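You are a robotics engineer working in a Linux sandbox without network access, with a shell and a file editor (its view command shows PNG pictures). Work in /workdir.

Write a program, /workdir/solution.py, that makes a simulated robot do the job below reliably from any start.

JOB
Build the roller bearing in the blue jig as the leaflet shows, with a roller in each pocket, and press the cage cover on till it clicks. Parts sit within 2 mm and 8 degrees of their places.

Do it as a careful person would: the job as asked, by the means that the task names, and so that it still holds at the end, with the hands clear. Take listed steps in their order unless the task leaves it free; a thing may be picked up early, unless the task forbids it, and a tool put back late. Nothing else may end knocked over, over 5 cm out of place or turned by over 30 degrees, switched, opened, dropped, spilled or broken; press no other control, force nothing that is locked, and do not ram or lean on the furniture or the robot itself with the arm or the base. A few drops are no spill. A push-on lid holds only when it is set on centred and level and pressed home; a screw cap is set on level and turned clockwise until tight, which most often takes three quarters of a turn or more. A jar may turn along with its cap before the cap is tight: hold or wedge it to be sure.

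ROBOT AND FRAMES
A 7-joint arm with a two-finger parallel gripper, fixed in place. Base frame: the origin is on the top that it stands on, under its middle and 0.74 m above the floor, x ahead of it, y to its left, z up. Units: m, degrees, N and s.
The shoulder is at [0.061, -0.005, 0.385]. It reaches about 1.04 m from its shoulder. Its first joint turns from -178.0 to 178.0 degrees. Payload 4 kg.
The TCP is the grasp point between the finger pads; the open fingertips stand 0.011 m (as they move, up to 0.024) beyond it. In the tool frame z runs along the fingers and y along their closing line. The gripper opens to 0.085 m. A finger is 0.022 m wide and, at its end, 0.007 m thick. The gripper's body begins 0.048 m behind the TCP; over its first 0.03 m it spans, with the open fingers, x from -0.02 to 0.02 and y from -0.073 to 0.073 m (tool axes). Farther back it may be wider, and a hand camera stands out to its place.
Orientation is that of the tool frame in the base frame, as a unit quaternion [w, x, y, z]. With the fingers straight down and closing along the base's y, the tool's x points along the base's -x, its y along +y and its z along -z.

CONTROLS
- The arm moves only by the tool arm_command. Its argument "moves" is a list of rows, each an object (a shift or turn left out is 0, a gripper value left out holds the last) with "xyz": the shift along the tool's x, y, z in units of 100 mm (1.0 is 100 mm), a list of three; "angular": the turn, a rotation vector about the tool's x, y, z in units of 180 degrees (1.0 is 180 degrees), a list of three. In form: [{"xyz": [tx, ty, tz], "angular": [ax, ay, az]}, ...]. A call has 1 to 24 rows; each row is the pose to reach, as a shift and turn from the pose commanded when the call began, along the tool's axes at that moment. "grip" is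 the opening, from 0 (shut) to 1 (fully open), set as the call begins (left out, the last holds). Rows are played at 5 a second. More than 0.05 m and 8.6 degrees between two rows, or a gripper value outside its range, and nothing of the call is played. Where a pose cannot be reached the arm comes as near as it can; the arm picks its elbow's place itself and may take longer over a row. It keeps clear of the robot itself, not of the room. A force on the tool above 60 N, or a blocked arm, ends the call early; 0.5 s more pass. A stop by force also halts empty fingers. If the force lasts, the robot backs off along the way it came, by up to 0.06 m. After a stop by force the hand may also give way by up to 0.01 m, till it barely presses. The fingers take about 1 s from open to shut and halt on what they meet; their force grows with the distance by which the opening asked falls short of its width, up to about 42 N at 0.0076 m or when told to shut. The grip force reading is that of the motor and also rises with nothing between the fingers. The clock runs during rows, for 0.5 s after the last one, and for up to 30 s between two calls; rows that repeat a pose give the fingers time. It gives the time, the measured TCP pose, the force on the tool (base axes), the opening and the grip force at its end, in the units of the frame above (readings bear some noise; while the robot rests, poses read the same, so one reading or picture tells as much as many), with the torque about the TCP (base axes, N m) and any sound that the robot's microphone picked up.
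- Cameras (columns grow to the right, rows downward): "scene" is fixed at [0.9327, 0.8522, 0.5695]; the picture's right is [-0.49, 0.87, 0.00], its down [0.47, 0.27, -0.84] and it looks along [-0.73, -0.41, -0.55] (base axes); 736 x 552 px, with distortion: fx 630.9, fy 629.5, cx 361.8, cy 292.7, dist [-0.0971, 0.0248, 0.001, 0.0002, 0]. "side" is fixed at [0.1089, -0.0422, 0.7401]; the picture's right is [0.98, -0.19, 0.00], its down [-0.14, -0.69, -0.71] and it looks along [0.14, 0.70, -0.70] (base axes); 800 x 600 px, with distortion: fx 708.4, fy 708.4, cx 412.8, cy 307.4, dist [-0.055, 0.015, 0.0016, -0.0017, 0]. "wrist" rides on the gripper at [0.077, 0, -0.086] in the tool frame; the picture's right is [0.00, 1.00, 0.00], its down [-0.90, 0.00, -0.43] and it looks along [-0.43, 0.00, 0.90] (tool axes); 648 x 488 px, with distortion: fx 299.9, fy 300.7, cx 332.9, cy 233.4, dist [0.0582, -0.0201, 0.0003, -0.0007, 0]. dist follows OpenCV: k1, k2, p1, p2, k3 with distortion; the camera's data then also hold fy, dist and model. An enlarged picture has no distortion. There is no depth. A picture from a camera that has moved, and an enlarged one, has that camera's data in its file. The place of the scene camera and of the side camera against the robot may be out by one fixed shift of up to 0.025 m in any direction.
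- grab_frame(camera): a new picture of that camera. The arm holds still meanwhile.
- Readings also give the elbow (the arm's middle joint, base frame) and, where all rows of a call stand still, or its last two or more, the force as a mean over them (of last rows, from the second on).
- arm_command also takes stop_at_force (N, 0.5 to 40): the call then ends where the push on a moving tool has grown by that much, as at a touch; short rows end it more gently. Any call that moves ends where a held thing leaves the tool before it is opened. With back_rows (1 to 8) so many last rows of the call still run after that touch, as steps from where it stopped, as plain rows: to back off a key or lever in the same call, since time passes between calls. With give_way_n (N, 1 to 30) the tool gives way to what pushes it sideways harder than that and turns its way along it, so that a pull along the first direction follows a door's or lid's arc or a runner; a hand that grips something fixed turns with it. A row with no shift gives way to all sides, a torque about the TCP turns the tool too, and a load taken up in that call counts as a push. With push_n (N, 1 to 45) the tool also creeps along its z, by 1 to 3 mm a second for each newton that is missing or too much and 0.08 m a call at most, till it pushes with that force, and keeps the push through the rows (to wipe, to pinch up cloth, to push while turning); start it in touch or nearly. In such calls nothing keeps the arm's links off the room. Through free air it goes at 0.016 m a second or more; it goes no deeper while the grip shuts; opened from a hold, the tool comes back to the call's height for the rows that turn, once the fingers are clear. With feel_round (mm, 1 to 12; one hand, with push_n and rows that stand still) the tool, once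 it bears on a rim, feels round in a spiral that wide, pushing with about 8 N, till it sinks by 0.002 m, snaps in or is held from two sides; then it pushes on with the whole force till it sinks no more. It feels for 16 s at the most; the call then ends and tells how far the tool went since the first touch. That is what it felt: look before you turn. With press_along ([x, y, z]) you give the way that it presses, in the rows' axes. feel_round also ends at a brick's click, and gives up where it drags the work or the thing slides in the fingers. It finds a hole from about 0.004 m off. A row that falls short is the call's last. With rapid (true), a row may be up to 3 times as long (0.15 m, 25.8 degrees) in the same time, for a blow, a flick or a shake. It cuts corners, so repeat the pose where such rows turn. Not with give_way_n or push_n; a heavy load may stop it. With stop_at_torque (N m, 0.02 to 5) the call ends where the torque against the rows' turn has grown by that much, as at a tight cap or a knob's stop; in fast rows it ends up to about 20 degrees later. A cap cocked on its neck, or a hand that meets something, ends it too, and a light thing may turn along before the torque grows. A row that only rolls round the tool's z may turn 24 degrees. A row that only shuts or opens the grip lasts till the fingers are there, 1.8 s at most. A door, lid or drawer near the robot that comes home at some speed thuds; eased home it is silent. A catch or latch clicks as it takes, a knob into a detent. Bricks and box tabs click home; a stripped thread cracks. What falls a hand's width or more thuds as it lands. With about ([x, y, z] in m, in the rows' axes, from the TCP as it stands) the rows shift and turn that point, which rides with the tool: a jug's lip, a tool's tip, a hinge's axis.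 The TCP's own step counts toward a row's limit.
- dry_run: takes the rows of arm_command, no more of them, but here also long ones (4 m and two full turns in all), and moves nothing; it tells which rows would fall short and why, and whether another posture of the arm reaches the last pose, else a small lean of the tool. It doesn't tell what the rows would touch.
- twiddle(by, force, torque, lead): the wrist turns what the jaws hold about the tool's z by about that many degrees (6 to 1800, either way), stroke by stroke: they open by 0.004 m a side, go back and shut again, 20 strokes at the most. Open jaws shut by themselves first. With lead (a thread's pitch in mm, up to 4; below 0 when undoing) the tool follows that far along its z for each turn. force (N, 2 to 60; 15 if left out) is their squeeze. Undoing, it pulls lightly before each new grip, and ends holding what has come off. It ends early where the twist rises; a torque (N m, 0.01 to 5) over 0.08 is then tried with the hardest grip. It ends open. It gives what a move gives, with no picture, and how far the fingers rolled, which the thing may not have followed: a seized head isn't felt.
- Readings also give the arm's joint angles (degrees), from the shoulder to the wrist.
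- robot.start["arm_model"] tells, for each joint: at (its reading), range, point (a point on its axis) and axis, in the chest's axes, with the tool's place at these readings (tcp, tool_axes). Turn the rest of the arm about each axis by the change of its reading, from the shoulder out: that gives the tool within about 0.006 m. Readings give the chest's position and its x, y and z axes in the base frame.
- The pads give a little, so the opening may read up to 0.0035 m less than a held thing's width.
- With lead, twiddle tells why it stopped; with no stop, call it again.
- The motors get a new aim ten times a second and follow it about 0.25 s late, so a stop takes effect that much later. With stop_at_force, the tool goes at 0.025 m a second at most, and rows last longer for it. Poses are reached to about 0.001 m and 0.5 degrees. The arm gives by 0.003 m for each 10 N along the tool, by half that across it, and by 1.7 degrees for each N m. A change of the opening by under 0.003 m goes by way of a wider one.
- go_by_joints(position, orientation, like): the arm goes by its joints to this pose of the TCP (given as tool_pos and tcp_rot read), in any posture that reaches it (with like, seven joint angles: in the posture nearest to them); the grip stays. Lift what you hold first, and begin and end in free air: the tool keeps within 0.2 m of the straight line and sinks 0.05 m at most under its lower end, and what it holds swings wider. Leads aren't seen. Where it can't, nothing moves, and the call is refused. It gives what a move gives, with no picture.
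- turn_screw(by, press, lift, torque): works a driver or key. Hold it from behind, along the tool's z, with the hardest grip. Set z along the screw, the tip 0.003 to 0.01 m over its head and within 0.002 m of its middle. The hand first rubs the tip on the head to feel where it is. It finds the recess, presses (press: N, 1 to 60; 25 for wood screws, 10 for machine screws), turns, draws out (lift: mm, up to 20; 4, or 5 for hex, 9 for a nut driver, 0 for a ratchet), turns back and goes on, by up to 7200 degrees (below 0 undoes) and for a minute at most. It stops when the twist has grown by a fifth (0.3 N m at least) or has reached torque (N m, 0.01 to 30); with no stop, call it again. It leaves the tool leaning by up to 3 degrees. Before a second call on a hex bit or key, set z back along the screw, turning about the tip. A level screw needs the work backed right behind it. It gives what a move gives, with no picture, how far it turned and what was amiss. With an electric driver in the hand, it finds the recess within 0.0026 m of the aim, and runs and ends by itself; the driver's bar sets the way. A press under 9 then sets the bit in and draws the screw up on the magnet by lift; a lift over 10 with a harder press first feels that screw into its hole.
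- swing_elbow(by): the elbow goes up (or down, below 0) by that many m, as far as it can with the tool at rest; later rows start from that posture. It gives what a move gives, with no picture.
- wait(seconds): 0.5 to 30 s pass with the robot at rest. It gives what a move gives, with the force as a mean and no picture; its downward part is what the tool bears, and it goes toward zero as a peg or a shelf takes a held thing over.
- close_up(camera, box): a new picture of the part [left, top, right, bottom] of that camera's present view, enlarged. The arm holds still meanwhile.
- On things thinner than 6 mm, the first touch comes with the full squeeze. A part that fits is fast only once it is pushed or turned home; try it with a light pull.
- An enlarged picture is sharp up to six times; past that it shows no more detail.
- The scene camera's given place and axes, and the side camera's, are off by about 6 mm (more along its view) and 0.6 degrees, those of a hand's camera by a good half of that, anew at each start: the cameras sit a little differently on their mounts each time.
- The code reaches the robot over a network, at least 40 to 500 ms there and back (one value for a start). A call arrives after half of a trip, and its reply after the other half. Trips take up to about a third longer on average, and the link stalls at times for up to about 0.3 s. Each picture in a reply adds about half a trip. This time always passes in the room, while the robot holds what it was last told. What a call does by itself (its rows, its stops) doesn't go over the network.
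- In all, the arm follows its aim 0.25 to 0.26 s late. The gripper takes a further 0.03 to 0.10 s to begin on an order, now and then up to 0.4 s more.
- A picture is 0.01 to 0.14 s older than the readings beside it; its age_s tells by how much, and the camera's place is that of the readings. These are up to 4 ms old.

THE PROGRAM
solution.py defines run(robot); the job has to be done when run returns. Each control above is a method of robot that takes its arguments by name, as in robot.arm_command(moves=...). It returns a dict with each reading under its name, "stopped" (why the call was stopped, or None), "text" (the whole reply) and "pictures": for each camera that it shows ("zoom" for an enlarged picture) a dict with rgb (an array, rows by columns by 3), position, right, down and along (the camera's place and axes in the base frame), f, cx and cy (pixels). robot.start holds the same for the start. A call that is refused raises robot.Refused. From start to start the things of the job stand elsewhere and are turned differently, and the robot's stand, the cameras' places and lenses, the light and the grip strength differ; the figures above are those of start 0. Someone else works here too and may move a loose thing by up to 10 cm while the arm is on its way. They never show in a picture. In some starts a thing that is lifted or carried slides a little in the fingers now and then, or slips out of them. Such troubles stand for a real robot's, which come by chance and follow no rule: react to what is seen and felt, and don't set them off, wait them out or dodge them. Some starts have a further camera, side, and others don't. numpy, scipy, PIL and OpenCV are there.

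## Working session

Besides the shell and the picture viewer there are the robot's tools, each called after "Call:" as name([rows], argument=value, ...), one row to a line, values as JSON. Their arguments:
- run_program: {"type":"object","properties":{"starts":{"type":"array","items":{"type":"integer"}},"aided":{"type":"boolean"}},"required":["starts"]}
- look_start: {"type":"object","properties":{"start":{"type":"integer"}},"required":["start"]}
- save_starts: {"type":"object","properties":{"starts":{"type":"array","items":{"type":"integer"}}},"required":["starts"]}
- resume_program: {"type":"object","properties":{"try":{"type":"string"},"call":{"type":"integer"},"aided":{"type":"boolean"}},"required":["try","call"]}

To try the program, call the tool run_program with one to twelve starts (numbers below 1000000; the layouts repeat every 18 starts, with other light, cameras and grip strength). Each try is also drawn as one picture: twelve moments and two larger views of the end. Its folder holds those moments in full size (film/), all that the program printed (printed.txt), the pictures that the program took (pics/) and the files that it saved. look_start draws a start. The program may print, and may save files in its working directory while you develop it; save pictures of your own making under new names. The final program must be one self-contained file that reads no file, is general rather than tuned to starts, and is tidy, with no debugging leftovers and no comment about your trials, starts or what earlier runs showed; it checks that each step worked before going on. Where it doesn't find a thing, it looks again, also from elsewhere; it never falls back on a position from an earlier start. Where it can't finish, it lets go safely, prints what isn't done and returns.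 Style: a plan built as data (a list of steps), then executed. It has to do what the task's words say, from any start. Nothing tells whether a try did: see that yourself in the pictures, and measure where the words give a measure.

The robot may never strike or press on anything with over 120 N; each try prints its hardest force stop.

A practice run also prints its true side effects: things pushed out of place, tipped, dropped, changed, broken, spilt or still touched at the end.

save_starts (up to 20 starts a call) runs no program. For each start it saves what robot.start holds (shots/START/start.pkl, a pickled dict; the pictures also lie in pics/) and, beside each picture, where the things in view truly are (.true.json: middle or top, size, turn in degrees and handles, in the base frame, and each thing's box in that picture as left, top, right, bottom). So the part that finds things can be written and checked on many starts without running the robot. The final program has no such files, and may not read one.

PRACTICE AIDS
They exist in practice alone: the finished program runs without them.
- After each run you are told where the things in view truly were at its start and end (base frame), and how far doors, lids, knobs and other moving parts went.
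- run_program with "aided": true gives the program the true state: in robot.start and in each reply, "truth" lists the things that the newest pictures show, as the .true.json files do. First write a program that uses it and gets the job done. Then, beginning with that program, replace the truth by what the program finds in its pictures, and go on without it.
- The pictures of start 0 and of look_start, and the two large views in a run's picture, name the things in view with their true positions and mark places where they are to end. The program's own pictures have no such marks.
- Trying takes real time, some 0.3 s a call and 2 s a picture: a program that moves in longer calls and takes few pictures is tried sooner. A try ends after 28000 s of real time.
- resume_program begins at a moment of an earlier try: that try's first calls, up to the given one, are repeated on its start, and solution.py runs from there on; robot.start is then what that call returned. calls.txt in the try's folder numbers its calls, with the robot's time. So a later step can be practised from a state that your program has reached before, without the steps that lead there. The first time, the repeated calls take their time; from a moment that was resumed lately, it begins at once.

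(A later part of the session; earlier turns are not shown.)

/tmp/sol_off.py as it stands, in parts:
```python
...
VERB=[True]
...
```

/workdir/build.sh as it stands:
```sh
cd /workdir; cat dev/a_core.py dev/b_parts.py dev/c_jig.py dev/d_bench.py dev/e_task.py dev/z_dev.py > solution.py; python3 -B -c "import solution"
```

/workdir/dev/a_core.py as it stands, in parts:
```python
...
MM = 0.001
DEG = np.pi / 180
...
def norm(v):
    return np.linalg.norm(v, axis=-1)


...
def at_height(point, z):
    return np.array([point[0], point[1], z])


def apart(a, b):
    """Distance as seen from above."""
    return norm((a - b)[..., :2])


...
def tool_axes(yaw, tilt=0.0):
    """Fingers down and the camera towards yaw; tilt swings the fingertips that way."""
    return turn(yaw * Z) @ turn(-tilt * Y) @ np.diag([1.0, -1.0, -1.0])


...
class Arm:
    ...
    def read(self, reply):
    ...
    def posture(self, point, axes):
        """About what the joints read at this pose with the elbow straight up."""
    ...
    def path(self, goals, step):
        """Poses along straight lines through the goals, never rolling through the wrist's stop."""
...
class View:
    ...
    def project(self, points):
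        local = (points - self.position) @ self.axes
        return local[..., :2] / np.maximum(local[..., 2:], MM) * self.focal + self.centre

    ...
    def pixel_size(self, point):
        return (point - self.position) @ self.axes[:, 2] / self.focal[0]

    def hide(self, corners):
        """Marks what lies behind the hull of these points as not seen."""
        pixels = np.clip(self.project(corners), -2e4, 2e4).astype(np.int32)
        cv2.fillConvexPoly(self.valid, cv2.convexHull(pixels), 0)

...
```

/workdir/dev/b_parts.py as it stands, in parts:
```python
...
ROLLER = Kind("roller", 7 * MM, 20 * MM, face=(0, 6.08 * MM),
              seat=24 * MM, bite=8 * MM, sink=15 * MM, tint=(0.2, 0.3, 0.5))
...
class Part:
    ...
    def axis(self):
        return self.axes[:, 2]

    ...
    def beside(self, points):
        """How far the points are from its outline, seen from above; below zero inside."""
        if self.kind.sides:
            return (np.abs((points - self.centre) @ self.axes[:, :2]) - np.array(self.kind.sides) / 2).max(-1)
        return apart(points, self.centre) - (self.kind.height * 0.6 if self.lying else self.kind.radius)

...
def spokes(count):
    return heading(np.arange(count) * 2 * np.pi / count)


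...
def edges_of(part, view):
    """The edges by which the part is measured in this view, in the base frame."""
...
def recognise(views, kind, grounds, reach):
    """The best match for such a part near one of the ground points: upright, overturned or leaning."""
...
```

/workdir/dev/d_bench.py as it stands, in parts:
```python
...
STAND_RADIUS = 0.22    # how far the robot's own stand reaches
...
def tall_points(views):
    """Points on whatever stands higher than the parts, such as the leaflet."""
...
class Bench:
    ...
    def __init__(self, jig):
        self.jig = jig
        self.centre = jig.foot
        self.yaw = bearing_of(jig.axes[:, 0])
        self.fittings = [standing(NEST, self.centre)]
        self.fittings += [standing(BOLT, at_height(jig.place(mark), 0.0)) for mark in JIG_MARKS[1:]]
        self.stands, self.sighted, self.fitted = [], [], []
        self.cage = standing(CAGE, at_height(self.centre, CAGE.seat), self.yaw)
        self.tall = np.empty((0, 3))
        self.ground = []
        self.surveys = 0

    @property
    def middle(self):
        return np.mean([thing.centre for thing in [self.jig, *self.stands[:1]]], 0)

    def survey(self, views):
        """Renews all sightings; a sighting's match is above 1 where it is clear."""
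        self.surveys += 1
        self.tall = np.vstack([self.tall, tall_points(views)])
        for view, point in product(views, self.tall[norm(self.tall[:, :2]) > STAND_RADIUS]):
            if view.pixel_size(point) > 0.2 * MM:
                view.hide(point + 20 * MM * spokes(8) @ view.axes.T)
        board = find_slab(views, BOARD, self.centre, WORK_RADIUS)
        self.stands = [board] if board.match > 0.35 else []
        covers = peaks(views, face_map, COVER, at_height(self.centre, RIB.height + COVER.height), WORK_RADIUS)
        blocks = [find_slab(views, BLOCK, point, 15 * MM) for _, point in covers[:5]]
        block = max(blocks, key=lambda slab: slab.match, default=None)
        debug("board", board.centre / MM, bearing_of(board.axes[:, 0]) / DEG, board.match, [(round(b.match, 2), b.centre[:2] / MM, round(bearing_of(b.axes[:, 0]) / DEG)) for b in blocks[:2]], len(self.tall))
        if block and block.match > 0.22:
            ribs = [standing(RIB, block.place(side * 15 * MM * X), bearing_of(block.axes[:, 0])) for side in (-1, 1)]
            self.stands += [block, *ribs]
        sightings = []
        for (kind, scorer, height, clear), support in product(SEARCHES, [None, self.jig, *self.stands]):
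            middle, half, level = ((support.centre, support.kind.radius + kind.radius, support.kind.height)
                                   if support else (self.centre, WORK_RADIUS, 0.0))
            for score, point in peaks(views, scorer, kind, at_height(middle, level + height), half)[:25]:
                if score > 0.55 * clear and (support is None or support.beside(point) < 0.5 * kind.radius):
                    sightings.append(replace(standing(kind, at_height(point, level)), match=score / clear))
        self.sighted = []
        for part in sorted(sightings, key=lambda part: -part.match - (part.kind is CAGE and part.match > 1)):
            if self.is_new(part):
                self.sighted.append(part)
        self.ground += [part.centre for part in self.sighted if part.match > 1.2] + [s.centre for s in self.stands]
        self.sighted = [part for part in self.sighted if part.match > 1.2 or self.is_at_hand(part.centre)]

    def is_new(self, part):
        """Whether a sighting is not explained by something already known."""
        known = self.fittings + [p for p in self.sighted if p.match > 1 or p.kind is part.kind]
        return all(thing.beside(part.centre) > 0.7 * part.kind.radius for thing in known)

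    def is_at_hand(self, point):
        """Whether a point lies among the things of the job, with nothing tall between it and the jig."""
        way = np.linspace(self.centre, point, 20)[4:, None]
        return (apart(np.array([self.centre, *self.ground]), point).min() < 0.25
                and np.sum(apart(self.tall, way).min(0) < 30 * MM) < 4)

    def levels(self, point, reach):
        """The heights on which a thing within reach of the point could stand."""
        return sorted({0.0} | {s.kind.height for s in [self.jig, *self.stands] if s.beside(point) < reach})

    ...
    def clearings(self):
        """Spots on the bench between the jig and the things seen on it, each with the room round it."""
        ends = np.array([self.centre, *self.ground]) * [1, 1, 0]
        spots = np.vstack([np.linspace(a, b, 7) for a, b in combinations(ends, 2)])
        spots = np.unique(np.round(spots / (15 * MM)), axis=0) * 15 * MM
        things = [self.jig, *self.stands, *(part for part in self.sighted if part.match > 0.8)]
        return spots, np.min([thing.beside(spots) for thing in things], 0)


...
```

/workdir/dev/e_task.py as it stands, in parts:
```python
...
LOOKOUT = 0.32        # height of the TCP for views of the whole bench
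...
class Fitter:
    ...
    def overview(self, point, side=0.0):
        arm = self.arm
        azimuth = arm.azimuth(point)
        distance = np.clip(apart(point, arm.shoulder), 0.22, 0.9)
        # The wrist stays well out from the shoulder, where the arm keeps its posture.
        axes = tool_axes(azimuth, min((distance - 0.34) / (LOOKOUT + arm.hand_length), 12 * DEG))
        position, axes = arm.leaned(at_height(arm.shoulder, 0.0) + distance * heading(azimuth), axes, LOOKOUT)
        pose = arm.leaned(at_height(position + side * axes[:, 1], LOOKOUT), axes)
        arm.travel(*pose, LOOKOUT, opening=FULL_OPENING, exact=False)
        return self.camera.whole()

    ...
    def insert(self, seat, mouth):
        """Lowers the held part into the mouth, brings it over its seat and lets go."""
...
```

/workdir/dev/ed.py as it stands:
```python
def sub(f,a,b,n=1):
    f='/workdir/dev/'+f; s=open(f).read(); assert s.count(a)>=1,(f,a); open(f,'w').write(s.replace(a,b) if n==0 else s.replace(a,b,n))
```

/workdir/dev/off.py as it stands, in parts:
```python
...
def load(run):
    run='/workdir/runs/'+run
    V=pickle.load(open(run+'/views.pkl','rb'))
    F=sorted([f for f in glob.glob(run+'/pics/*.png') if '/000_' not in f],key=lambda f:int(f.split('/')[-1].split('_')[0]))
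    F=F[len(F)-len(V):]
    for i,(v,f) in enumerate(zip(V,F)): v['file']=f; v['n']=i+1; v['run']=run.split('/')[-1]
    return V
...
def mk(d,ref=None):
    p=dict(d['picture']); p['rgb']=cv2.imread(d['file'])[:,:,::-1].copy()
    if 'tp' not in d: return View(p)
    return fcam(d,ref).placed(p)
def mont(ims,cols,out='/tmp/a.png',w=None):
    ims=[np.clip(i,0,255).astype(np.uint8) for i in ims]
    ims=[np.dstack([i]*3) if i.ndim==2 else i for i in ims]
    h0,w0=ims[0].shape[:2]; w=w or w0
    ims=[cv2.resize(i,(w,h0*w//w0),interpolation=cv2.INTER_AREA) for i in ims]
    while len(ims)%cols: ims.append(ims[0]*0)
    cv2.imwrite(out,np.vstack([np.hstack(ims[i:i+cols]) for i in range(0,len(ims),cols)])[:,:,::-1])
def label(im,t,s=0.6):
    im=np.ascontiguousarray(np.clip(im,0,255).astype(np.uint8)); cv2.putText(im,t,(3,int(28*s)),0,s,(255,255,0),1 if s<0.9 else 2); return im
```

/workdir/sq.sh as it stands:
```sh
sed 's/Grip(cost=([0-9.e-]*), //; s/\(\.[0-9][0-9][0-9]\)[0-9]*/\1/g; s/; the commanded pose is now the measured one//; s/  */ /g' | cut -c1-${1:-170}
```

Call:
run_program(starts=[24,18,19,20,21,25,26,33], aided=true)

```text
start 24: the program ran to its end; ended at 734 s after 592 calls; force stops 0; side effects: none; picture: runs/012_start24/film.png
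truly, at the start (base frame, m): outer ring middle [0.253, -0.351, 0.014], turned 177.0 degrees; brass cage middle [0.155, -0.147, 0.012], turned -4.0 degrees; steel roller middle [0.223, -0.107, 0.01], turned -157.0 degrees; steel roller middle [0.31, -0.282, 0.01], turned 102.0 degrees; steel roller middle [0.528, -0.276, 0.01], turned -9.0 degrees; steel roller middle [0.594, -0.304, 0.01], turned 171.0 degrees; steel roller middle [0.33, -0.054, 0.01], turned 58.0 degrees; steel roller middle [0.293, -0.114, 0.007], turned -23.0 degrees; steel roller middle [0.507, -0.008, 0.007], turned 156.0 degrees; steel roller middle [0.435, -0.122, 0.01], turned 72.0 degrees; inner ring middle [0.186, -0.216, 0.017], turned 79.0 degrees; bronze cage cover middle [0.756, -0.181, 0.017], turned -36.0 degrees
truly, at the end (base frame, m): outer ring middle [0.35, -0.183, 0.034], turned -153.0 degrees; brass cage middle [0.35, -0.184, 0.032], turned -1.0 degrees; steel roller middle [0.223, -0.107, 0.01], turned -157.0 degrees; steel roller middle [0.364, -0.192, 0.033], turned 150.0 degrees; steel roller middle [0.338, -0.188, 0.039], turned -112.0 degrees; steel roller middle [0.594, -0.304, 0.01], turned 171.0 degrees; steel roller middle [0.35, -0.21, 0.034], turned 40.0 degrees; steel roller middle [0.476, 0.009, 0.007], turned 67.0 degrees; steel roller middle [0.332, -0.202, 0.034], turned 169.0 degrees; steel roller middle [0.324, -0.183, 0.034], turned 78.0 degrees; inner ring middle [0.186, -0.216, 0.017], turned 79.0 degrees; bronze cage cover middle [0.756, -0.181, 0.017], turned -36.0 degrees; drilled beech board middle [0.545, -0.083, 0.008], turned -2.0 degrees; leaflet middle [0.416, 0.122, 0.133], turned -7.0 degrees; bronze guide bush middle [-0.063, -0.158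, 0.013], turned 0.0 degrees

start 18: the program ran to its end; ended at 98 s after 82 calls; force stops 0; side effects: none; picture: runs/012_start18/film.png
truly, at the start (base frame, m): outer ring middle [0.136, 0.333, 0.014], turned -136.0 degrees; brass cage middle [0.047, 0.544, 0.012], turned 118.0 degrees; steel roller middle [0.092, 0.458, 0.01], turned -121.0 degrees; steel roller middle [0.176, 0.392, 0.01], turned 24.0 degrees; steel roller middle [0.226, 0.642, 0.01], turned -65.0 degrees; steel roller middle [0.198, 0.692, 0.01], turned -75.0 degrees; steel roller middle [0.447, 0.564, 0.01], turned 104.0 degrees; steel roller middle [0.416, 0.65, 0.01], turned 90.0 degrees; steel roller middle [0.195, 0.626, 0.007], turned -85.0 degrees; steel roller middle [0.402, 0.798, 0.01], turned 90.0 degrees; inner ring middle [0.007, 0.384, 0.017], turned 150.0 degrees; bronze cage cover middle [0.45, 0.733, 0.017], turned 81.0 degrees; drilled beech board middle [0.383, 0.555, 0.008], turned 71.0 degrees
truly, at the end (base frame, m): outer ring middle [0.136, 0.333, 0.014], turned -136.0 degrees; brass cage middle [0.047, 0.544, 0.012], turned 118.0 degrees; steel roller middle [0.092, 0.458, 0.01], turned -121.0 degrees; steel roller middle [0.176, 0.392, 0.01], turned 24.0 degrees; steel roller middle [0.226, 0.642, 0.01], turned -65.0 degrees; steel roller middle [0.198, 0.692, 0.01], turned -75.0 degrees; steel roller middle [0.447, 0.564, 0.01], turned 104.0 degrees; steel roller middle [0.416, 0.65, 0.01], turned 90.0 degrees; steel roller middle [0.195, 0.626, 0.007], turned -85.0 degrees; steel roller middle [0.402, 0.798, 0.01], turned 90.0 degrees; inner ring middle [0.007, 0.384, 0.017], turned 150.0 degrees; bronze cage cover middle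 [0.45, 0.733, 0.017], turned 81.0 degrees; drilled beech board middle [0.383, 0.555, 0.008], turned 71.0 degrees; leaflet middle [-0.08, 0.705, 0.133], turned 58.0 degrees
, normals, window * MM)
                          ~~~~~~~~~~~~~^^^^^^^^^^^^^^^^^^^^^^^^^^^^^^^^^^^^
  File "solution.py", line 668, in nearest_edges
    colours, seen = view.sample(points[:, None] + ways[:, None] * normals[:, None])
                    ~~~~~~~~~~~^^^^^^^^^^^^^^^^^^^^^^^^^^^^^^^^^^^^^^^^^^^^^^^^^^^^
  File "solution.py", line 360, in sample
    colours = cv2.remap(self.rgb, pixels, None, cv2.INTER_LINEAR, borderMode=cv2.BORDER_REPLICATE)
cv2.error: OpenCV(4.12.0) /io/opencv/modules/imgproc/src/imgwarp.cpp:1703: error: (-215:Assertion failed) !_map1.empty() in function 'remap'

start 19: the program ran to its end; ended at 454 s after 406 calls; force stops 0; side effects: none; picture: runs/012_start19/film.png
truly, at the start (base frame, m): outer ring middle [0.362, -0.042, 0.014], turned 50.0 degrees; brass cage middle [0.115, -0.231, 0.012], turned 0.0 degrees; steel roller middle [0.3, -0.267, 0.01], turned 74.0 degrees; steel roller middle [0.446, -0.225, 0.018], turned -124.0 degrees; steel roller middle [0.363, -0.14, 0.018], turned -21.0 degrees; steel roller middle [0.512, -0.252, 0.01], turned -155.0 degrees; steel roller middle [0.26, -0.173, 0.01], turned 61.0 degrees; steel roller middle [0.271, -0.21, 0.01], turned 29.0 degrees; steel roller middle [0.834, -0.226, 0.01], turned 25.0 degrees; steel roller middle [0.587, -0.099, 0.01], turned 20.0 degrees; inner ring middle [0.368, -0.32, 0.017], turned -148.0 degrees; bronze cage cover middle [0.77, -0.182, 0.017], turned 1.0 degrees; leaflet middle [0.46, 0.162, 0.133], turned -9.0 degrees; drilled beech board middle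 [0.61, -0.188, 0.008], turned 0.0 degrees; ribbed beech block middle [0.77, -0.182, 0.007], turned 1.0 degrees
truly, at the end (base frame, m): outer ring middle [0.4, -0.183, 0.034], turned 28.0 degrees; brass cage middle [0.4, -0.183, 0.032], turned 45.0 degrees; steel roller middle [0.3, -0.267, 0.01], turned 74.0 degrees; steel roller middle [0.382, -0.201, 0.034], turned -33.0 degrees; steel roller middle [0.419, -0.202, 0.052], turned -4.0 degrees; steel roller middle [0.374, -0.183, 0.034], turned 165.0 degrees; steel roller middle [0.26, -0.173, 0.01], turned 61.0 degrees; steel roller middle [0.271, -0.21, 0.01], turned 29.0 degrees; steel roller middle [0.834, -0.226, 0.01], turned 25.0 degrees; steel roller middle [0.402, -0.21, 0.048], turned 25.0 degrees; inner ring middle [0.368, -0.32, 0.017], turned -148.0 degrees; bronze cage cover middle [0.77, -0.182, 0.017], turned 1.0 degrees; drilled beech board middle [0.61, -0.188, 0.008], turned 0.0 degrees; leaflet middle [0.46, 0.162, 0.133], turned -9.0 degrees; bronze guide bush middle [-0.013, -0.158, 0.013], turned 0.0 degrees; round die insert middle [-0.02, -0.228, 0.007], turned 0.0 degrees
set the cage in the outer ring: no cage was found

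start 20: the program ran to its end; ended at 494 s after 433 calls; force stops 0; side effects: none; picture: runs/012_start20/film.png
truly, at the start (base frame, m): outer ring middle [0.627, 0.338, 0.014], turned 70.0 degrees; brass cage middle [0.335, 0.101, 0.012], turned -57.0 degrees; steel roller middle [0.448, 0.251, 0.018], turned -108.0 degrees; steel roller middle [0.473, 0.335, 0.01], turned 77.0 degrees; steel roller middle [0.474, 0.166, 0.018], turned -107.0 degrees; steel roller middle [0.512, 0.31, 0.01], turned 124.0 degrees; steel roller middle [0.443, 0.32, 0.01], turned -76.0 degrees; steel roller middle [0.411, 0.36, 0.01], turned -128.0 degrees; steel roller middle [0.663, 0.121, 0.01], turned 102.0 degrees; steel roller middle [0.611, 0.137, 0.01], turned 38.0 degrees; inner ring middle [0.375, 0.267, 0.017], turned 13.0 degrees; bronze cage cover middle [0.883, 0.156, 0.017], turned -16.0 degrees; leaflet middle [0.451, 0.516, 0.133], turned -1.0 degrees; bronze guide bush middle [0.087, 0.242, 0.013], turned 0.0 degrees; bronze guide bush middle [0.025, 0.242, 0.013], turned 0.0 degrees; round die insert middle [0.08, 0.172, 0.007], turned 0.0 degrees
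truly, at the end (base frame, m): outer ring middle [0.5, 0.217, 0.034], turned 70.0 degrees; brass cage middle [0.5, 0.217, 0.032], turned -44.0 degrees; steel roller middle [0.499, 0.215, 0.039], turned -135.0 degrees; steel roller middle [0.513, 0.234, 0.049], turned 54.0 degrees; steel roller middle [0.519, 0.199, 0.034], turned -150.0 degrees; steel roller middle [0.501, 0.192, 0.034], turned 171.0 degrees; steel roller middle [0.499, 0.245, 0.052], turned -70.0 degrees; steel roller middle [0.411, 0.36, 0.01], turned -128.0 degrees; steel roller middle [0.482, 0.199, 0.034], turned 131.0 degrees; steel roller middle [0.474, 0.217, 0.034], turned 28.0 degrees; inner ring middle [0.375, 0.267, 0.017], turned 13.0 degrees; bronze cage cover middle [0.883, 0.156, 0.017], turned -16.0 degrees; drilled beech board middle [0.71, 0.212, 0.008], turned 0.0 degrees; leaflet middle [0.451, 0.516, 0.133], turned -1.0 degrees; ribbed beech block middle [0.883, 0.156, 0.007], turned -16.0 degrees

start 21: the program ran to its end; ended at 416 s after 289 calls; force stops 0; side effects: none; picture: runs/012_start21/film.png
truly, at the start (base frame, m): outer ring middle [0.168, -0.326, 0.014], turned -104.0 degrees; brass cage middle [0.305, -0.363, 0.012], turned -115.0 degrees; steel roller middle [0.628, -0.328, 0.01], turned -96.0 degrees; steel roller middle [0.571, -0.164, 0.01], turned -97.0 degrees; steel roller middle [0.48, -0.186, 0.01], turned 9.0 degrees; steel roller middle [0.29, -0.211, 0.018], turned 67.0 degrees; steel roller middle [0.427, -0.356, 0.01], turned -26.0 degrees; steel roller middle [0.586, -0.105, 0.01], turned -25.0 degrees; steel roller middle [0.779, -0.222, 0.01], turned -83.0 degrees; steel roller middle [0.434, -0.288, 0.01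], turned -156.0 degrees; inner ring middle [0.208, -0.076, 0.017], turned 29.0 degrees; bronze cage cover middle [0.727, -0.175, 0.017], turned -2.0 degrees; drilled beech board middle [0.562, -0.25, 0.008], turned -4.0 degrees
truly, at the end (base frame, m): outer ring middle [0.35, -0.233, 0.034], turned -66.0 degrees; brass cage middle [0.35, -0.233, 0.032], turned -91.0 degrees; steel roller middle [0.628, -0.328, 0.01], turned -96.0 degrees; steel roller middle [0.571, -0.164, 0.01], turned -97.0 degrees; steel roller middle [0.33, -0.253, 0.051], turned 33.0 degrees; steel roller middle [0.29, -0.211, 0.018], turned 67.0 degrees; steel roller middle [0.348, -0.26, 0.05], turned -33.0 degrees; steel roller middle [0.586, -0.105, 0.01], turned -25.0 degrees; steel roller middle [0.779, -0.222, 0.01], turned -83.0 degrees; steel roller middle [0.324, -0.233, 0.034], turned -124.0 degrees; inner ring middle [0.208, -0.076, 0.017], turned 29.0 degrees; bronze cage cover middle [0.727, -0.175, 0.017], turned -2.0 degrees; drilled beech board middle [0.562, -0.25, 0.008], turned -4.0 degrees; leaflet middle [0.348, 0.134, 0.133], turned 11.0 degrees; bronze guide bush middle [-0.063, -0.208, 0.013], turned 0.0 degrees; round die insert middle [-0.07, -0.278, 0.007], turned 0.0 degrees

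start 25: the program ran to its end; ended at 587 s after 443 calls; force stops 0; side effects: none; picture: runs/012_start25/film.png
truly, at the start (base frame, m): outer ring middle [0.368, -0.091, 0.014], turned -142.0 degrees; brass cage middle [0.209, -0.221, 0.012], turned -66.0 degrees; steel roller middle [0.643, -0.109, 0.01], turned 19.0 degrees; steel roller middle [0.564, -0.347, 0.01], turned 3.0 degrees; steel roller middle [0.558, -0.311, 0.01], turned 128.0 degrees; steel roller middle [0.622, -0.15, 0.01], turned 97.0 degrees; steel roller middle [0.455, -0.165, 0.01], turned 173.0 degrees; steel roller middle [0.624, -0.341, 0.01], turned -30.0 degrees; steel roller middle [0.531, -0.113, 0.01], turned 148.0 degrees; steel roller middle [0.792, -0.144, 0.01], turned 20.0 degrees; inner ring middle [0.3, -0.255, 0.017], turned -146.0 degrees; bronze cage cover middle [0.849, -0.304, 0.017], turned 30.0 degrees; round die insert middle [0.03, -0.278, 0.007], turned 0.0 degrees; bronze guide bush middle [0.037, -0.208, 0.013], turned 0.0 degrees; round die insert middle [-0.025, -0.278, 0.007], turned 0.0 degrees; bronze guide bush middle [-0.025, -0.208, 0.013], turned 0.0 degrees
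truly, at the end (base frame, m): outer ring middle [0.45, -0.233, 0.034], turned -157.0 degrees; brass cage middle [0.449, -0.233, 0.032], turned -44.0 degrees; steel roller middle [0.447, -0.207, 0.049], turned 23.0 degrees; steel roller middle [0.45, -0.259, 0.034], turned -54.0 degrees; steel roller middle [0.423, -0.234, 0.034], turned 161.0 degrees; steel roller middle [0.431, -0.252, 0.034], turned 159.0 degrees; steel roller middle [0.467, -0.251, 0.034], turned -143.0 degrees; steel roller middle [0.467, -0.215, 0.034], turned -27.0 degrees; steel roller middle [0.437, -0.234, 0.035], turned 22.0 degrees; steel roller middle [0.792, -0.144, 0.01], turned 20.0 degrees; inner ring middle [0.3, -0.255, 0.017], turned -146.0 degrees; bronze cage cover middle [0.849, -0.304, 0.017], turned 30.0 degrees; drilled beech board middle [0.66, -0.238, 0.008], turned 0.0 degrees; leaflet middle [0.488, 0.123, 0.133], turned 13.0 degrees; bronze guide bush middle [0.037, -0.208, 0.013], turned 0.0 degrees; round die insert middle [0.03, -0.278, 0.007], turned 0.0 degrees

start 26: the program ran to its end; ended at 772 s after 510 calls; force stops 0; side effects: none; picture: runs/012_start26/film.png
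truly, at the start (base frame, m): outer ring middle [0.471, 0.345, 0.014], turned -50.0 degrees; brass cage middle [0.28, 0.364, 0.012], turned 167.0 degrees; steel roller middle [0.584, 0.306, 0.01], turned 91.0 degrees; steel roller middle [0.701, 0.24, 0.01], turned 66.0 degrees; steel roller middle [0.835, 0.256, 0.01], turned -71.0 degrees; steel roller middle [0.626, 0.095, 0.01], turned 101.0 degrees; steel roller middle [0.372, 0.147, 0.007], turned 177.0 degrees; steel roller middle [0.673, 0.286, 0.01], turned -5.0 degrees; steel roller middle [0.711, 0.303, 0.01], turned 33.0 degrees; steel roller middle [0.491, 0.165, 0.01], turned 11.0 degrees; inner ring middle [0.285, 0.204, 0.017], turned -151.0 degrees; bronze cage cover middle [0.798, 0.13, 0.017], turned -18.0 degrees; leaflet middle [0.364, 0.552, 0.133], turned -9.0 degrees; drilled beech board middle [0.6, 0.202, 0.008], turned -3.0 degrees
truly, at the end (base frame, m): outer ring middle [0.4, 0.216, 0.034], turned -58.0 degrees; brass cage middle [0.4, 0.216, 0.032], turned 135.0 degrees; steel roller middle [0.381, 0.198, 0.034], turned 98.0 degrees; steel roller middle [0.426, 0.215, 0.05], turned 99.0 degrees; steel roller middle [0.835, 0.256, 0.01], turned -71.0 degrees; steel roller middle [0.4, 0.19, 0.034], turned -174.0 degrees; steel roller middle [0.267, 0.291, 0.007], turned 153.0 degrees; steel roller middle [0.418, 0.198, 0.034], turned -83.0 degrees; steel roller middle [0.393, 0.207, 0.036], turned -135.0 degrees; steel roller middle [0.374, 0.217, 0.034], turned -10.0 degrees; inner ring middle [0.285, 0.204, 0.017], turned -151.0 degrees; bronze cage cover middle [0.798, 0.13, 0.017], turned -18.0 degrees; drilled beech board middle [0.6, 0.202, 0.008], turned -3.0 degrees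; leaflet middle [0.364, 0.552, 0.133], turned -9.0 degrees; ribbed beech block middle [0.798, 0.13, 0.007], turned -18.0 degrees
put a roller in pocket 3: stopped in row 1: the held thing left the tool

start 33: the program ran to its end; ended at 124 s after 80 calls; force stops 0; side effects: none; picture: runs/012_start33/film.png
truly, at the start (base frame, m): outer ring middle [0.316, 0.204, 0.014], turned -141.0 degrees; brass cage middle [0.333, 0.368, 0.012], turned 144.0 degrees; steel roller middle [0.753, 0.137, 0.01], turned 56.0 degrees; steel roller middle [0.605, 0.355, 0.01], turned -176.0 degrees; steel roller middle [0.859, 0.188, 0.01], turned 91.0 degrees; steel roller middle [0.941, 0.275, 0.01], turned 16.0 degrees; steel roller middle [0.719, 0.107, 0.01], turned -2.0 degrees; steel roller middle [0.393, 0.296, 0.01], turned -29.0 degrees; steel roller middle [0.537, 0.145, 0.01], turned 150.0 degrees; steel roller middle [0.644, 0.301, 0.01], turned 36.0 degrees; inner ring middle [0.217, 0.047, 0.017], turned 37.0 degrees; bronze cage cover middle [0.9, 0.154, 0.017], turned -22.0 degrees; bronze guide bush middle [0.087, 0.242, 0.013], turned 0.0 degrees; leaflet middle [0.547, 0.562, 0.133], turned 5.0 degrees; bronze guide bush middle [0.025, 0.242, 0.013], turned 0.0 degrees
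truly, at the end (base frame, m): outer ring middle [0.316, 0.204, 0.014], turned -141.0 degrees; brass cage middle [0.333, 0.368, 0.012], turned 144.0 degrees; steel roller middle [0.753, 0.137, 0.01], turned 56.0 degrees; steel roller middle [0.605, 0.355, 0.01], turned -176.0 degrees; steel roller middle [0.859, 0.188, 0.01], turned 91.0 degrees; steel roller middle [0.941, 0.275, 0.01], turned 16.0 degrees; steel roller middle [0.719, 0.107, 0.01], turned -2.0 degrees; steel roller middle [0.393, 0.296, 0.01], turned -29.0 degrees; steel roller middle [0.537, 0.145, 0.01], turned 150.0 degrees; steel roller middle [0.644, 0.301, 0.01], turned 36.0 degrees; inner ring middle [0.217, 0.047, 0.017], turned 37.0 degrees; bronze cage cover middle [0.9, 0.154, 0.017], turned -22.0 degrees; drilled beech board middle [0.71, 0.212, 0.008], turned 0.0 degrees; leaflet middle [0.547, 0.562, 0.133], turned 5.0 degrees
, normals, window * MM)
                          ~~~~~~~~~~~~~^^^^^^^^^^^^^^^^^^^^^^^^^^^^^^^^^^^^
  File "solution.py", line 668, in nearest_edges
    colours, seen = view.sample(points[:, None] + ways[:, None] * normals[:, None])
                    ~~~~~~~~~~~^^^^^^^^^^^^^^^^^^^^^^^^^^^^^^^^^^^^^^^^^^^^^^^^^^^^
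  File "solution.py", line 360, in sample
    colours = cv2.remap(self.rgb, pixels, None, cv2.INTER_LINEAR, borderMode=cv2.BORDER_REPLICATE)
cv2.error: OpenCV(4.12.0) /io/opencv/modules/imgproc/src/imgwarp.cpp:1703: error: (-215:Assertion failed) !_map1.empty() in function 'remap'
```

```bash
cd /workdir && python3 - <<'E'
import sys; sys.path.insert(0,'/workdir/dev'); sys.dont_write_bytecode=True
from ed import sub
sub('a_core.py','return (point - self.position) @ self.axes[:, 2] / self.focal[0]','return max((point - self.position) @ self.axes[:, 2], 30 * MM) / self.focal[0]')
E
cat > /tmp/t10.py <<'E'
import sys; sys.path.insert(0,'dev')
from off import *
ims=[]
for r in sorted(glob.glob('runs/012_*')):
    L=load(r[5:])
    for i,d in enumerate(L):
        if d.get('kind')=='stray':
            c,y=d['jig']
            S=[t for t in d['truth'] if t['name']=='steel roller' and apart(np.array(t['centre']),c)<.06 and min(norm(np.array(d['fitted'])[1:]-t['centre']))>.003]
            print(r[5:],d['n'],d['pocket'],[(round(apart(np.array(t['centre']),c)/MM),round(t['centre'][2]/MM),t['tilt']) for t in S])
            ims.append(label(mk(L[i-1]).rgb[44:444,124:524],f"{r[14:]} {d['n']}",1))
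mont(ims,5,w=320)
E
python3 /tmp/t10.py; grep -c DROP runs/012*/debug.txt | tr '\n' ' '; python3 /tmp/ts.py runs/012_start19 | cut -c1-300; cp /tmp/a.png /tmp/b.png; python3 /tmp/t10.py >/dev/null; grep -h "swivel" runs/012_start2[46]/debug.txt | sh sq.sh 140 | head -20
```

```text
012_start19 83 2 [(57, 18, 0), (27, 49, 55)]
012_start19 92 3 [(27, 52, 35), (27, 48, 55)]
012_start20 81 5 [(3, 39, 180), (21, 49, 61)]
012_start20 90 6 [(3, 39, 180), (21, 49, 61), (28, 52, 46)]
012_start21 55 1 [(28, 51, 32)]
012_start21 64 2 [(28, 51, 32), (27, 50, 14)]
012_start24 103 4 [(13, 39, 163)]
012_start24 132 6 [(17, 33, 78), (13, 39, 163)]
012_start25 76 4 [(13, 35, 95)]
012_start25 91 6 [(26, 49, 56), (13, 35, 96)]
012_start26 101 4 [(26, 50, 11)]
012_start26 110 5 [(26, 50, 11), (12, 36, 79)]
runs/012_start18/debug.txt:0 runs/012_start19/debug.txt:2 runs/012_start20/debug.txt:4 runs/012_start21/debug.txt:2 runs/012_start24/debug.txt:3 runs/012_start25/debug.txt:3 runs/012_start26/debug.txt:2 runs/012_start33/debug.txt:0 board [ 610.88 -188.18    8.  ] -0.049320676433327576 0.74421823 [(np.float32(0.69), array([ 770.61, -181.38]), 1), (np.float32(0.06), array([410.23, 142.38]), 150)] 278
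012_start19 15 [0.74, 0.69] {'outer ring': [2.2], 'cage': [0.0], 'roller': [1.6, 1.5, 1.6, 1.6, 1.6, 1.6, 1.4, 1.6], 'inner ring': [2.1], 'cage cover': [2.5]}
     false 12 [('cage cover', 1.4, [0.01, 0.35, 0.0]), ('roller', 1.19, [-0.3, -0.07, 0.0]), ('roller', 1.04, [-0.26, -0.04, 0.0]), ('roller', 0.92, [-0.27, -0.02, 0.0]), ('roller', 0.92, [-0.31, -0.04, 0.0]), ('roller', 0.91, [-0.31, -0.06, 0.0]), ('roller', 0.91, [-0.28, -0.07, 0.0])]
[233|v53] swivel? [-17. 49. 0. 112. -53. 25. 133.] [-22.7, 38.6, -28.7, 104.5, 25.6, 43.7, 46.5]
[234|v53] swivel! [-11.3, 34.6, 8.6, 111.6, -40.6, 39.7, 117.4] None
[245|v55] swivel? [ -2. 35. 0. 105. -0. 40. 68.] [-10.9, 34.7, 8.7, 111.6, -41.5, 39.8, 117.7]
[246|v55] swivel! [-3.8, 34.7, -1.1, 105.4, 1.0, 39.9, 68.3] None
[273|v60] swivel? [-9. 78. 0. 45. 20. 92. 26.] [-17.3, 42.1, 7.0, 89.2, -6.1, 49.4, 49.4]
[274|v60] swivel! [-6.7, 67.0, 7.8, 48.1, 14.9, 98.5, 32.3] None
[284|v61] swivel? [-19. 44. 0. 84. -0. 52. 41.] [-6.0, 71.5, 7.7, 37.1, 14.4, 105.2, 32.9]
[285|v61] swivel! [-19.7, 44.1, -0.7, 84.5, 0.5, 51.3, 41.7] None
[365|v76] swivel? [ 7. 49. 0. 134. 65. 24. -6.] [-32.9, 20.8, -16.2, 137.8, 14.8, 22.9, 71.3]
[366|v76] swivel! [-7.1, 29.1, -17.6, 132.8, 45.1, 43.7, 18.0] None
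[380|v78] swivel? [-20. 20. 0. 138. -0. 22. 87.] [-7.4, 28.6, -16.7, 133.5, 45.6, 42.9, 18.1]
[381|v78] swivel! [-22.0, 19.6, -1.9, 138.5, 2.6, 22.0, 84.9] the held thing left the tool
[443|v95] swivel? [-36. 45. 0. 82. -0. 52. 6.] [-18.6, 48.0, 32.5, 83.6, -28.6, 56.8, 28.4]
[444|v95] swivel! [-36.4, 45.2, 0.4, 82.5, -0.4, 52.4, 7.2] None
[488|v105] swivel? [-25. 48. 0. 133. -66. 25. 1.] [21.9, 22.3, 29.4, 136.1, -25.3, 26.4, -61.3]
[489|v105] swivel! [-15.0, 28.4, 14.4, 132.0, -44.8, 42.6, -22.4] None
[500|v107] swivel? [ 1. 21. 0. 135. -0. 24. -91.] [-15.2, 28.4, 13.4, 132.4, -45.0, 42.3, -22.4]
[501|v107] swivel! [0.6, 21.0, 0.7, 135.4, -0.9, 23.6, -89.0] None
[30|v9] swivel? [ 33. 39. 0. 96. -0. 45. -90.] [58.4, 44.9, 42.5, 96.9, -36.6, 53.0, -58.3]
[31|v9] swivel! [33.2, 39.4, 1.4, 95.2, -1.3, 45.7, -88.4] None
```

View /tmp/a.png

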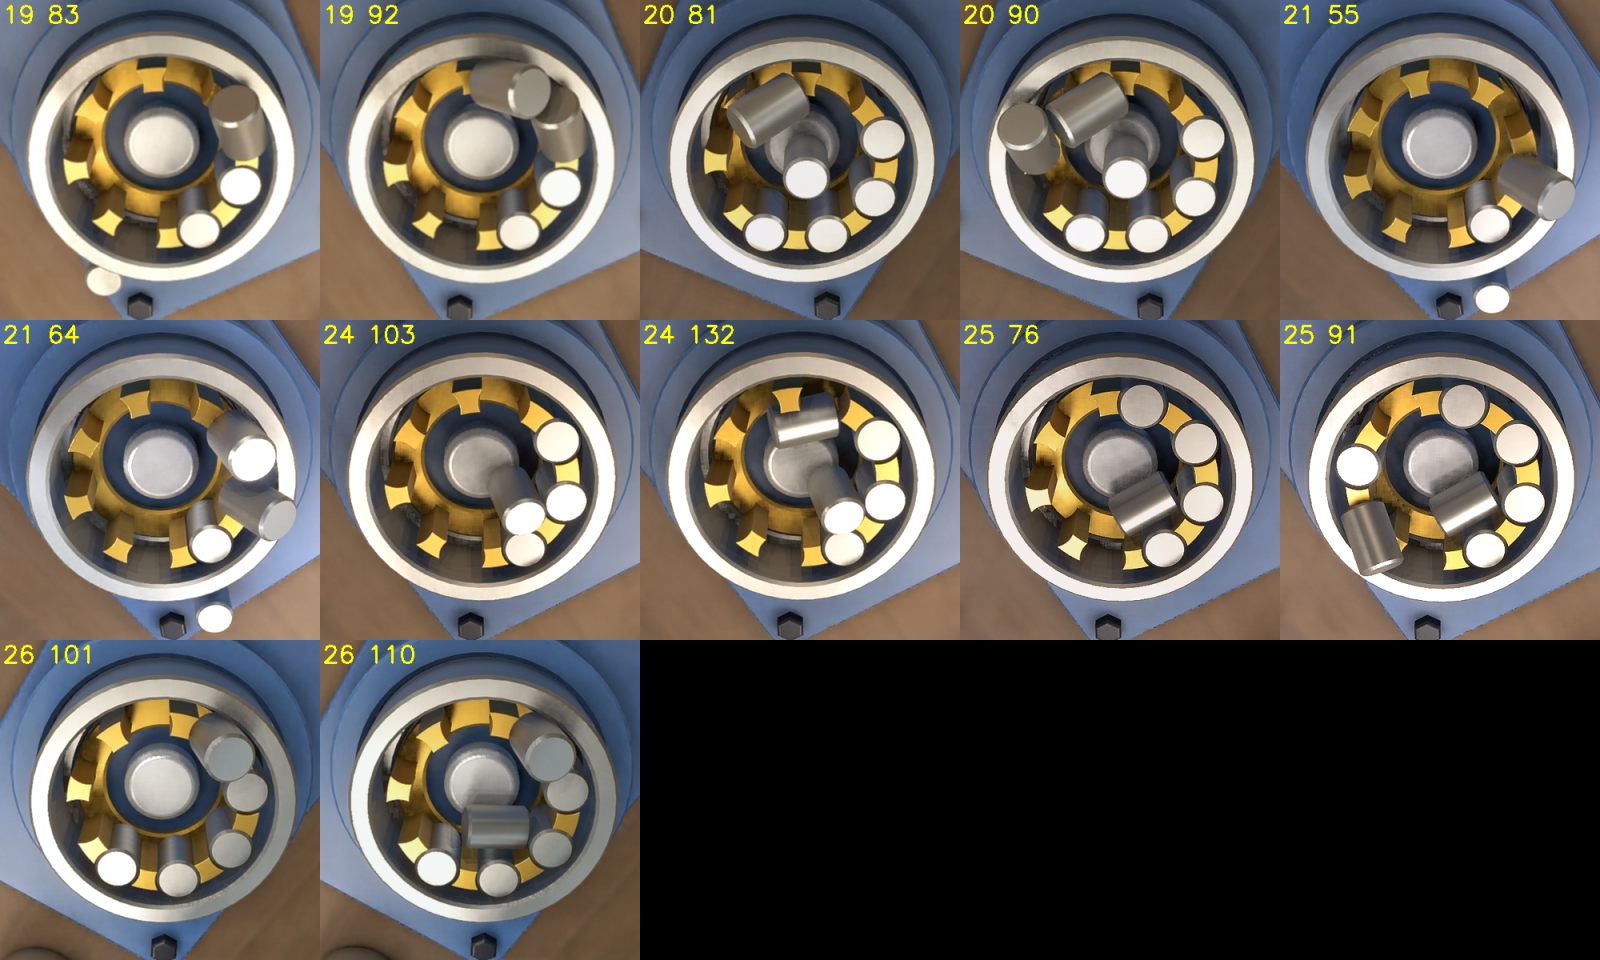

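View /tmp/b.png

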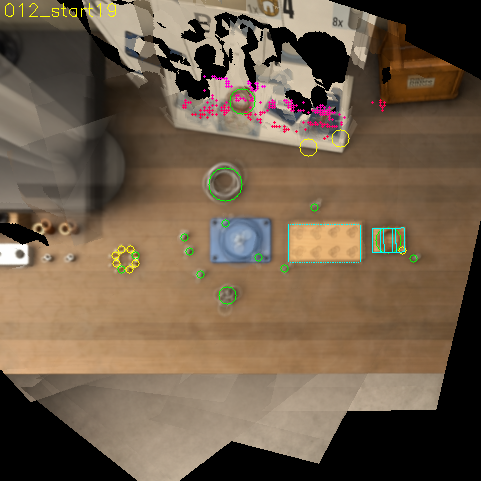

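```bash
cd /workdir && python3 - <<'E'
import sys; sys.path.insert(0,'/workdir/dev'); sys.dont_write_bytecode=True
from ed import sub
sub('e_task.py','''        distance = np.clip(apart(point, arm.shoulder), 0.22, 0.9)
        # The wrist stays well out from the shoulder, where the arm keeps its posture.
        axes = tool_axes(azimuth, min((distance - 0.34) / (LOOKOUT + arm.hand_length), 12 * DEG))
''','''        # The wrist stays well out from the shoulder; near things are seen past the side of the fingers.
        distance = np.clip(apart(point, arm.shoulder), 0.36, 0.9)
        axes = tool_axes(azimuth, 12 * DEG) if distance > 0.46 else tool_axes(azimuth + 90 * DEG)
''')
sub('d_bench.py','''        self.tall = np.vstack([self.tall, tall_points(views)])
        for view, point in product(views, self.tall[norm(self.tall[:, :2]) > STAND_RADIUS]):
''','''        self.tall = np.vstack([self.tall, tall_points(views)])
        for view, point in product(views, self.backdrop):
''')
sub('d_bench.py','''    def survey(self''','''    @property
    def backdrop(self):
        """The tall points that are not on the robot's own stand."""
        return self.tall[norm(self.tall[:, :2]) > STAND_RADIUS]

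    def survey(self''')
sub('d_bench.py','''            if self.is_new(part):
''','''            if self.is_new(part) and self.is_open(part.centre):
''')
sub('d_bench.py','''        self.sighted = [part for part in self.sighted if part.match > 1.2 or self.is_at_hand(part.centre)]
''','''        self.sighted = [part for part in self.sighted if apart(np.array(self.ground), part.centre).min() < 0.25]
''')
s=open('/workdir/dev/d_bench.py').read()
a=s.index('    def is_at_hand'); b=s.index('    def levels(')
open('/workdir/dev/d_bench.py','w').write(s[:a]+'''    def is_open(self, point):
        """Whether nothing tall stands at the point or between it and the jig."""
        way = np.linspace(self.centre, point, 20)[4:, None]
        return np.sum(apart(self.backdrop, way).min(0) < 35 * MM) < 4 and norm(point[:2]) > 0.7 * STAND_RADIUS

'''+s[b:])
sub('d_bench.py','self.ground = []','self.ground = [self.centre]')
sub('d_bench.py','np.array([self.centre, *self.ground]) * [1, 1, 0]','np.array(self.ground) * [1, 1, 0]')
sub('d_bench.py','for a, b in combinations(ends, 2)','for a, b in product(ends, ends)')
sub('d_bench.py','''        return self.tall[norm(self.tall[:, :2]) > STAND_RADIUS]''','''        return self.tall[norm(self.tall[:, :2]) > STAND_RADIUS]''')
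sub('d_bench.py','''        self.tall = np.vstack([self.tall, tall_points(views)])
''','''        tall = tall_points(views)
        self.tall = np.vstack([self.tall, tall[self.jig.beside(tall) > 0]])
''')
E
cat > /tmp/t11.py <<'E'
import sys,time; sys.path.insert(0,'dev')
from off import *
from multiprocessing import Pool
sol_off.VERB[0]=False; cv2.setNumThreads(1)
def job(a):
    r,i=a; L=load(r); d=L[i]; c,y=d['jig']; V=[mk(x) for x in L[i-2:i+1]]
    for v in V:
        for p in d['fitted'][2:]: v.hide(p+10*MM*Z+7.5*MM*spokes(16))
    S=[t for t in d['truth'] if t['name']=='steel roller']
    t0=time.time(); p=recognise(V,ROLLER,[at_height(c,z*MM) for z in range(26,50,3)],.04)
    t=min(S,key=lambda t:norm(p.centre-t['centre']))
    print(r,d['n'],round(time.time()-t0),(p.centre-t['centre'])/MM,round(np.degrees(np.arccos(abs(p.axis[2])))),t['tilt'],round(p.match,2),flush=True)
    im=np.ascontiguousarray(V[1].rgb.astype(np.uint8))
    for q in V[1].project(edges_of(p,V[1])[0]): cv2.circle(im,tuple(int(x) for x in q),1,(255,0,0),-1)
    return im[44:444,124:524]
J=[(r[5:],i) for r in sorted(glob.glob('runs/012_*')) for i,d in enumerate(load(r[5:])) if d.get('kind')=='stray']
mont(Pool(4).map(job,J),6,w=260)
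E
nproc; OMP_NUM_THREADS=1 python3 /tmp/t11.py
```

```text
2
012_start20 81 1 [-0.07  0.13 -0.26] 0 180 1.0
012_start20 90 1 [-0.12 -0.09 -0.28] 0 180 1.0
012_start19 92 109 [-0.94 -0.62 -3.47] 27 35 0.57
012_start19 83 111 [-0.27  0.55 -1.88] 55 55 0.81
012_start21 64 110 [-0.12  0.23 -0.19] 12 14 0.89
012_start21 55 110 [-0.41  0.15 -1.2 ] 26 32 0.6
012_start24 103 104 [ 0.2  -0.4  -0.96] 18 163 0.99
012_start25 91 103 [-0.58  0.32 -1.95] 56 56 0.91
012_start24 132 104 [-0.61  0.06 -1.85] 17 163 0.99
012_start25 76 104 [-0.17 -0.26 -0.89] 85 95 0.84
012_start26 101 51 [ 0.9  -2.07  0.85] 0 11 0.64
012_start26 110 51 [ 0.94 -2.07  0.95] 0 11 0.59
```

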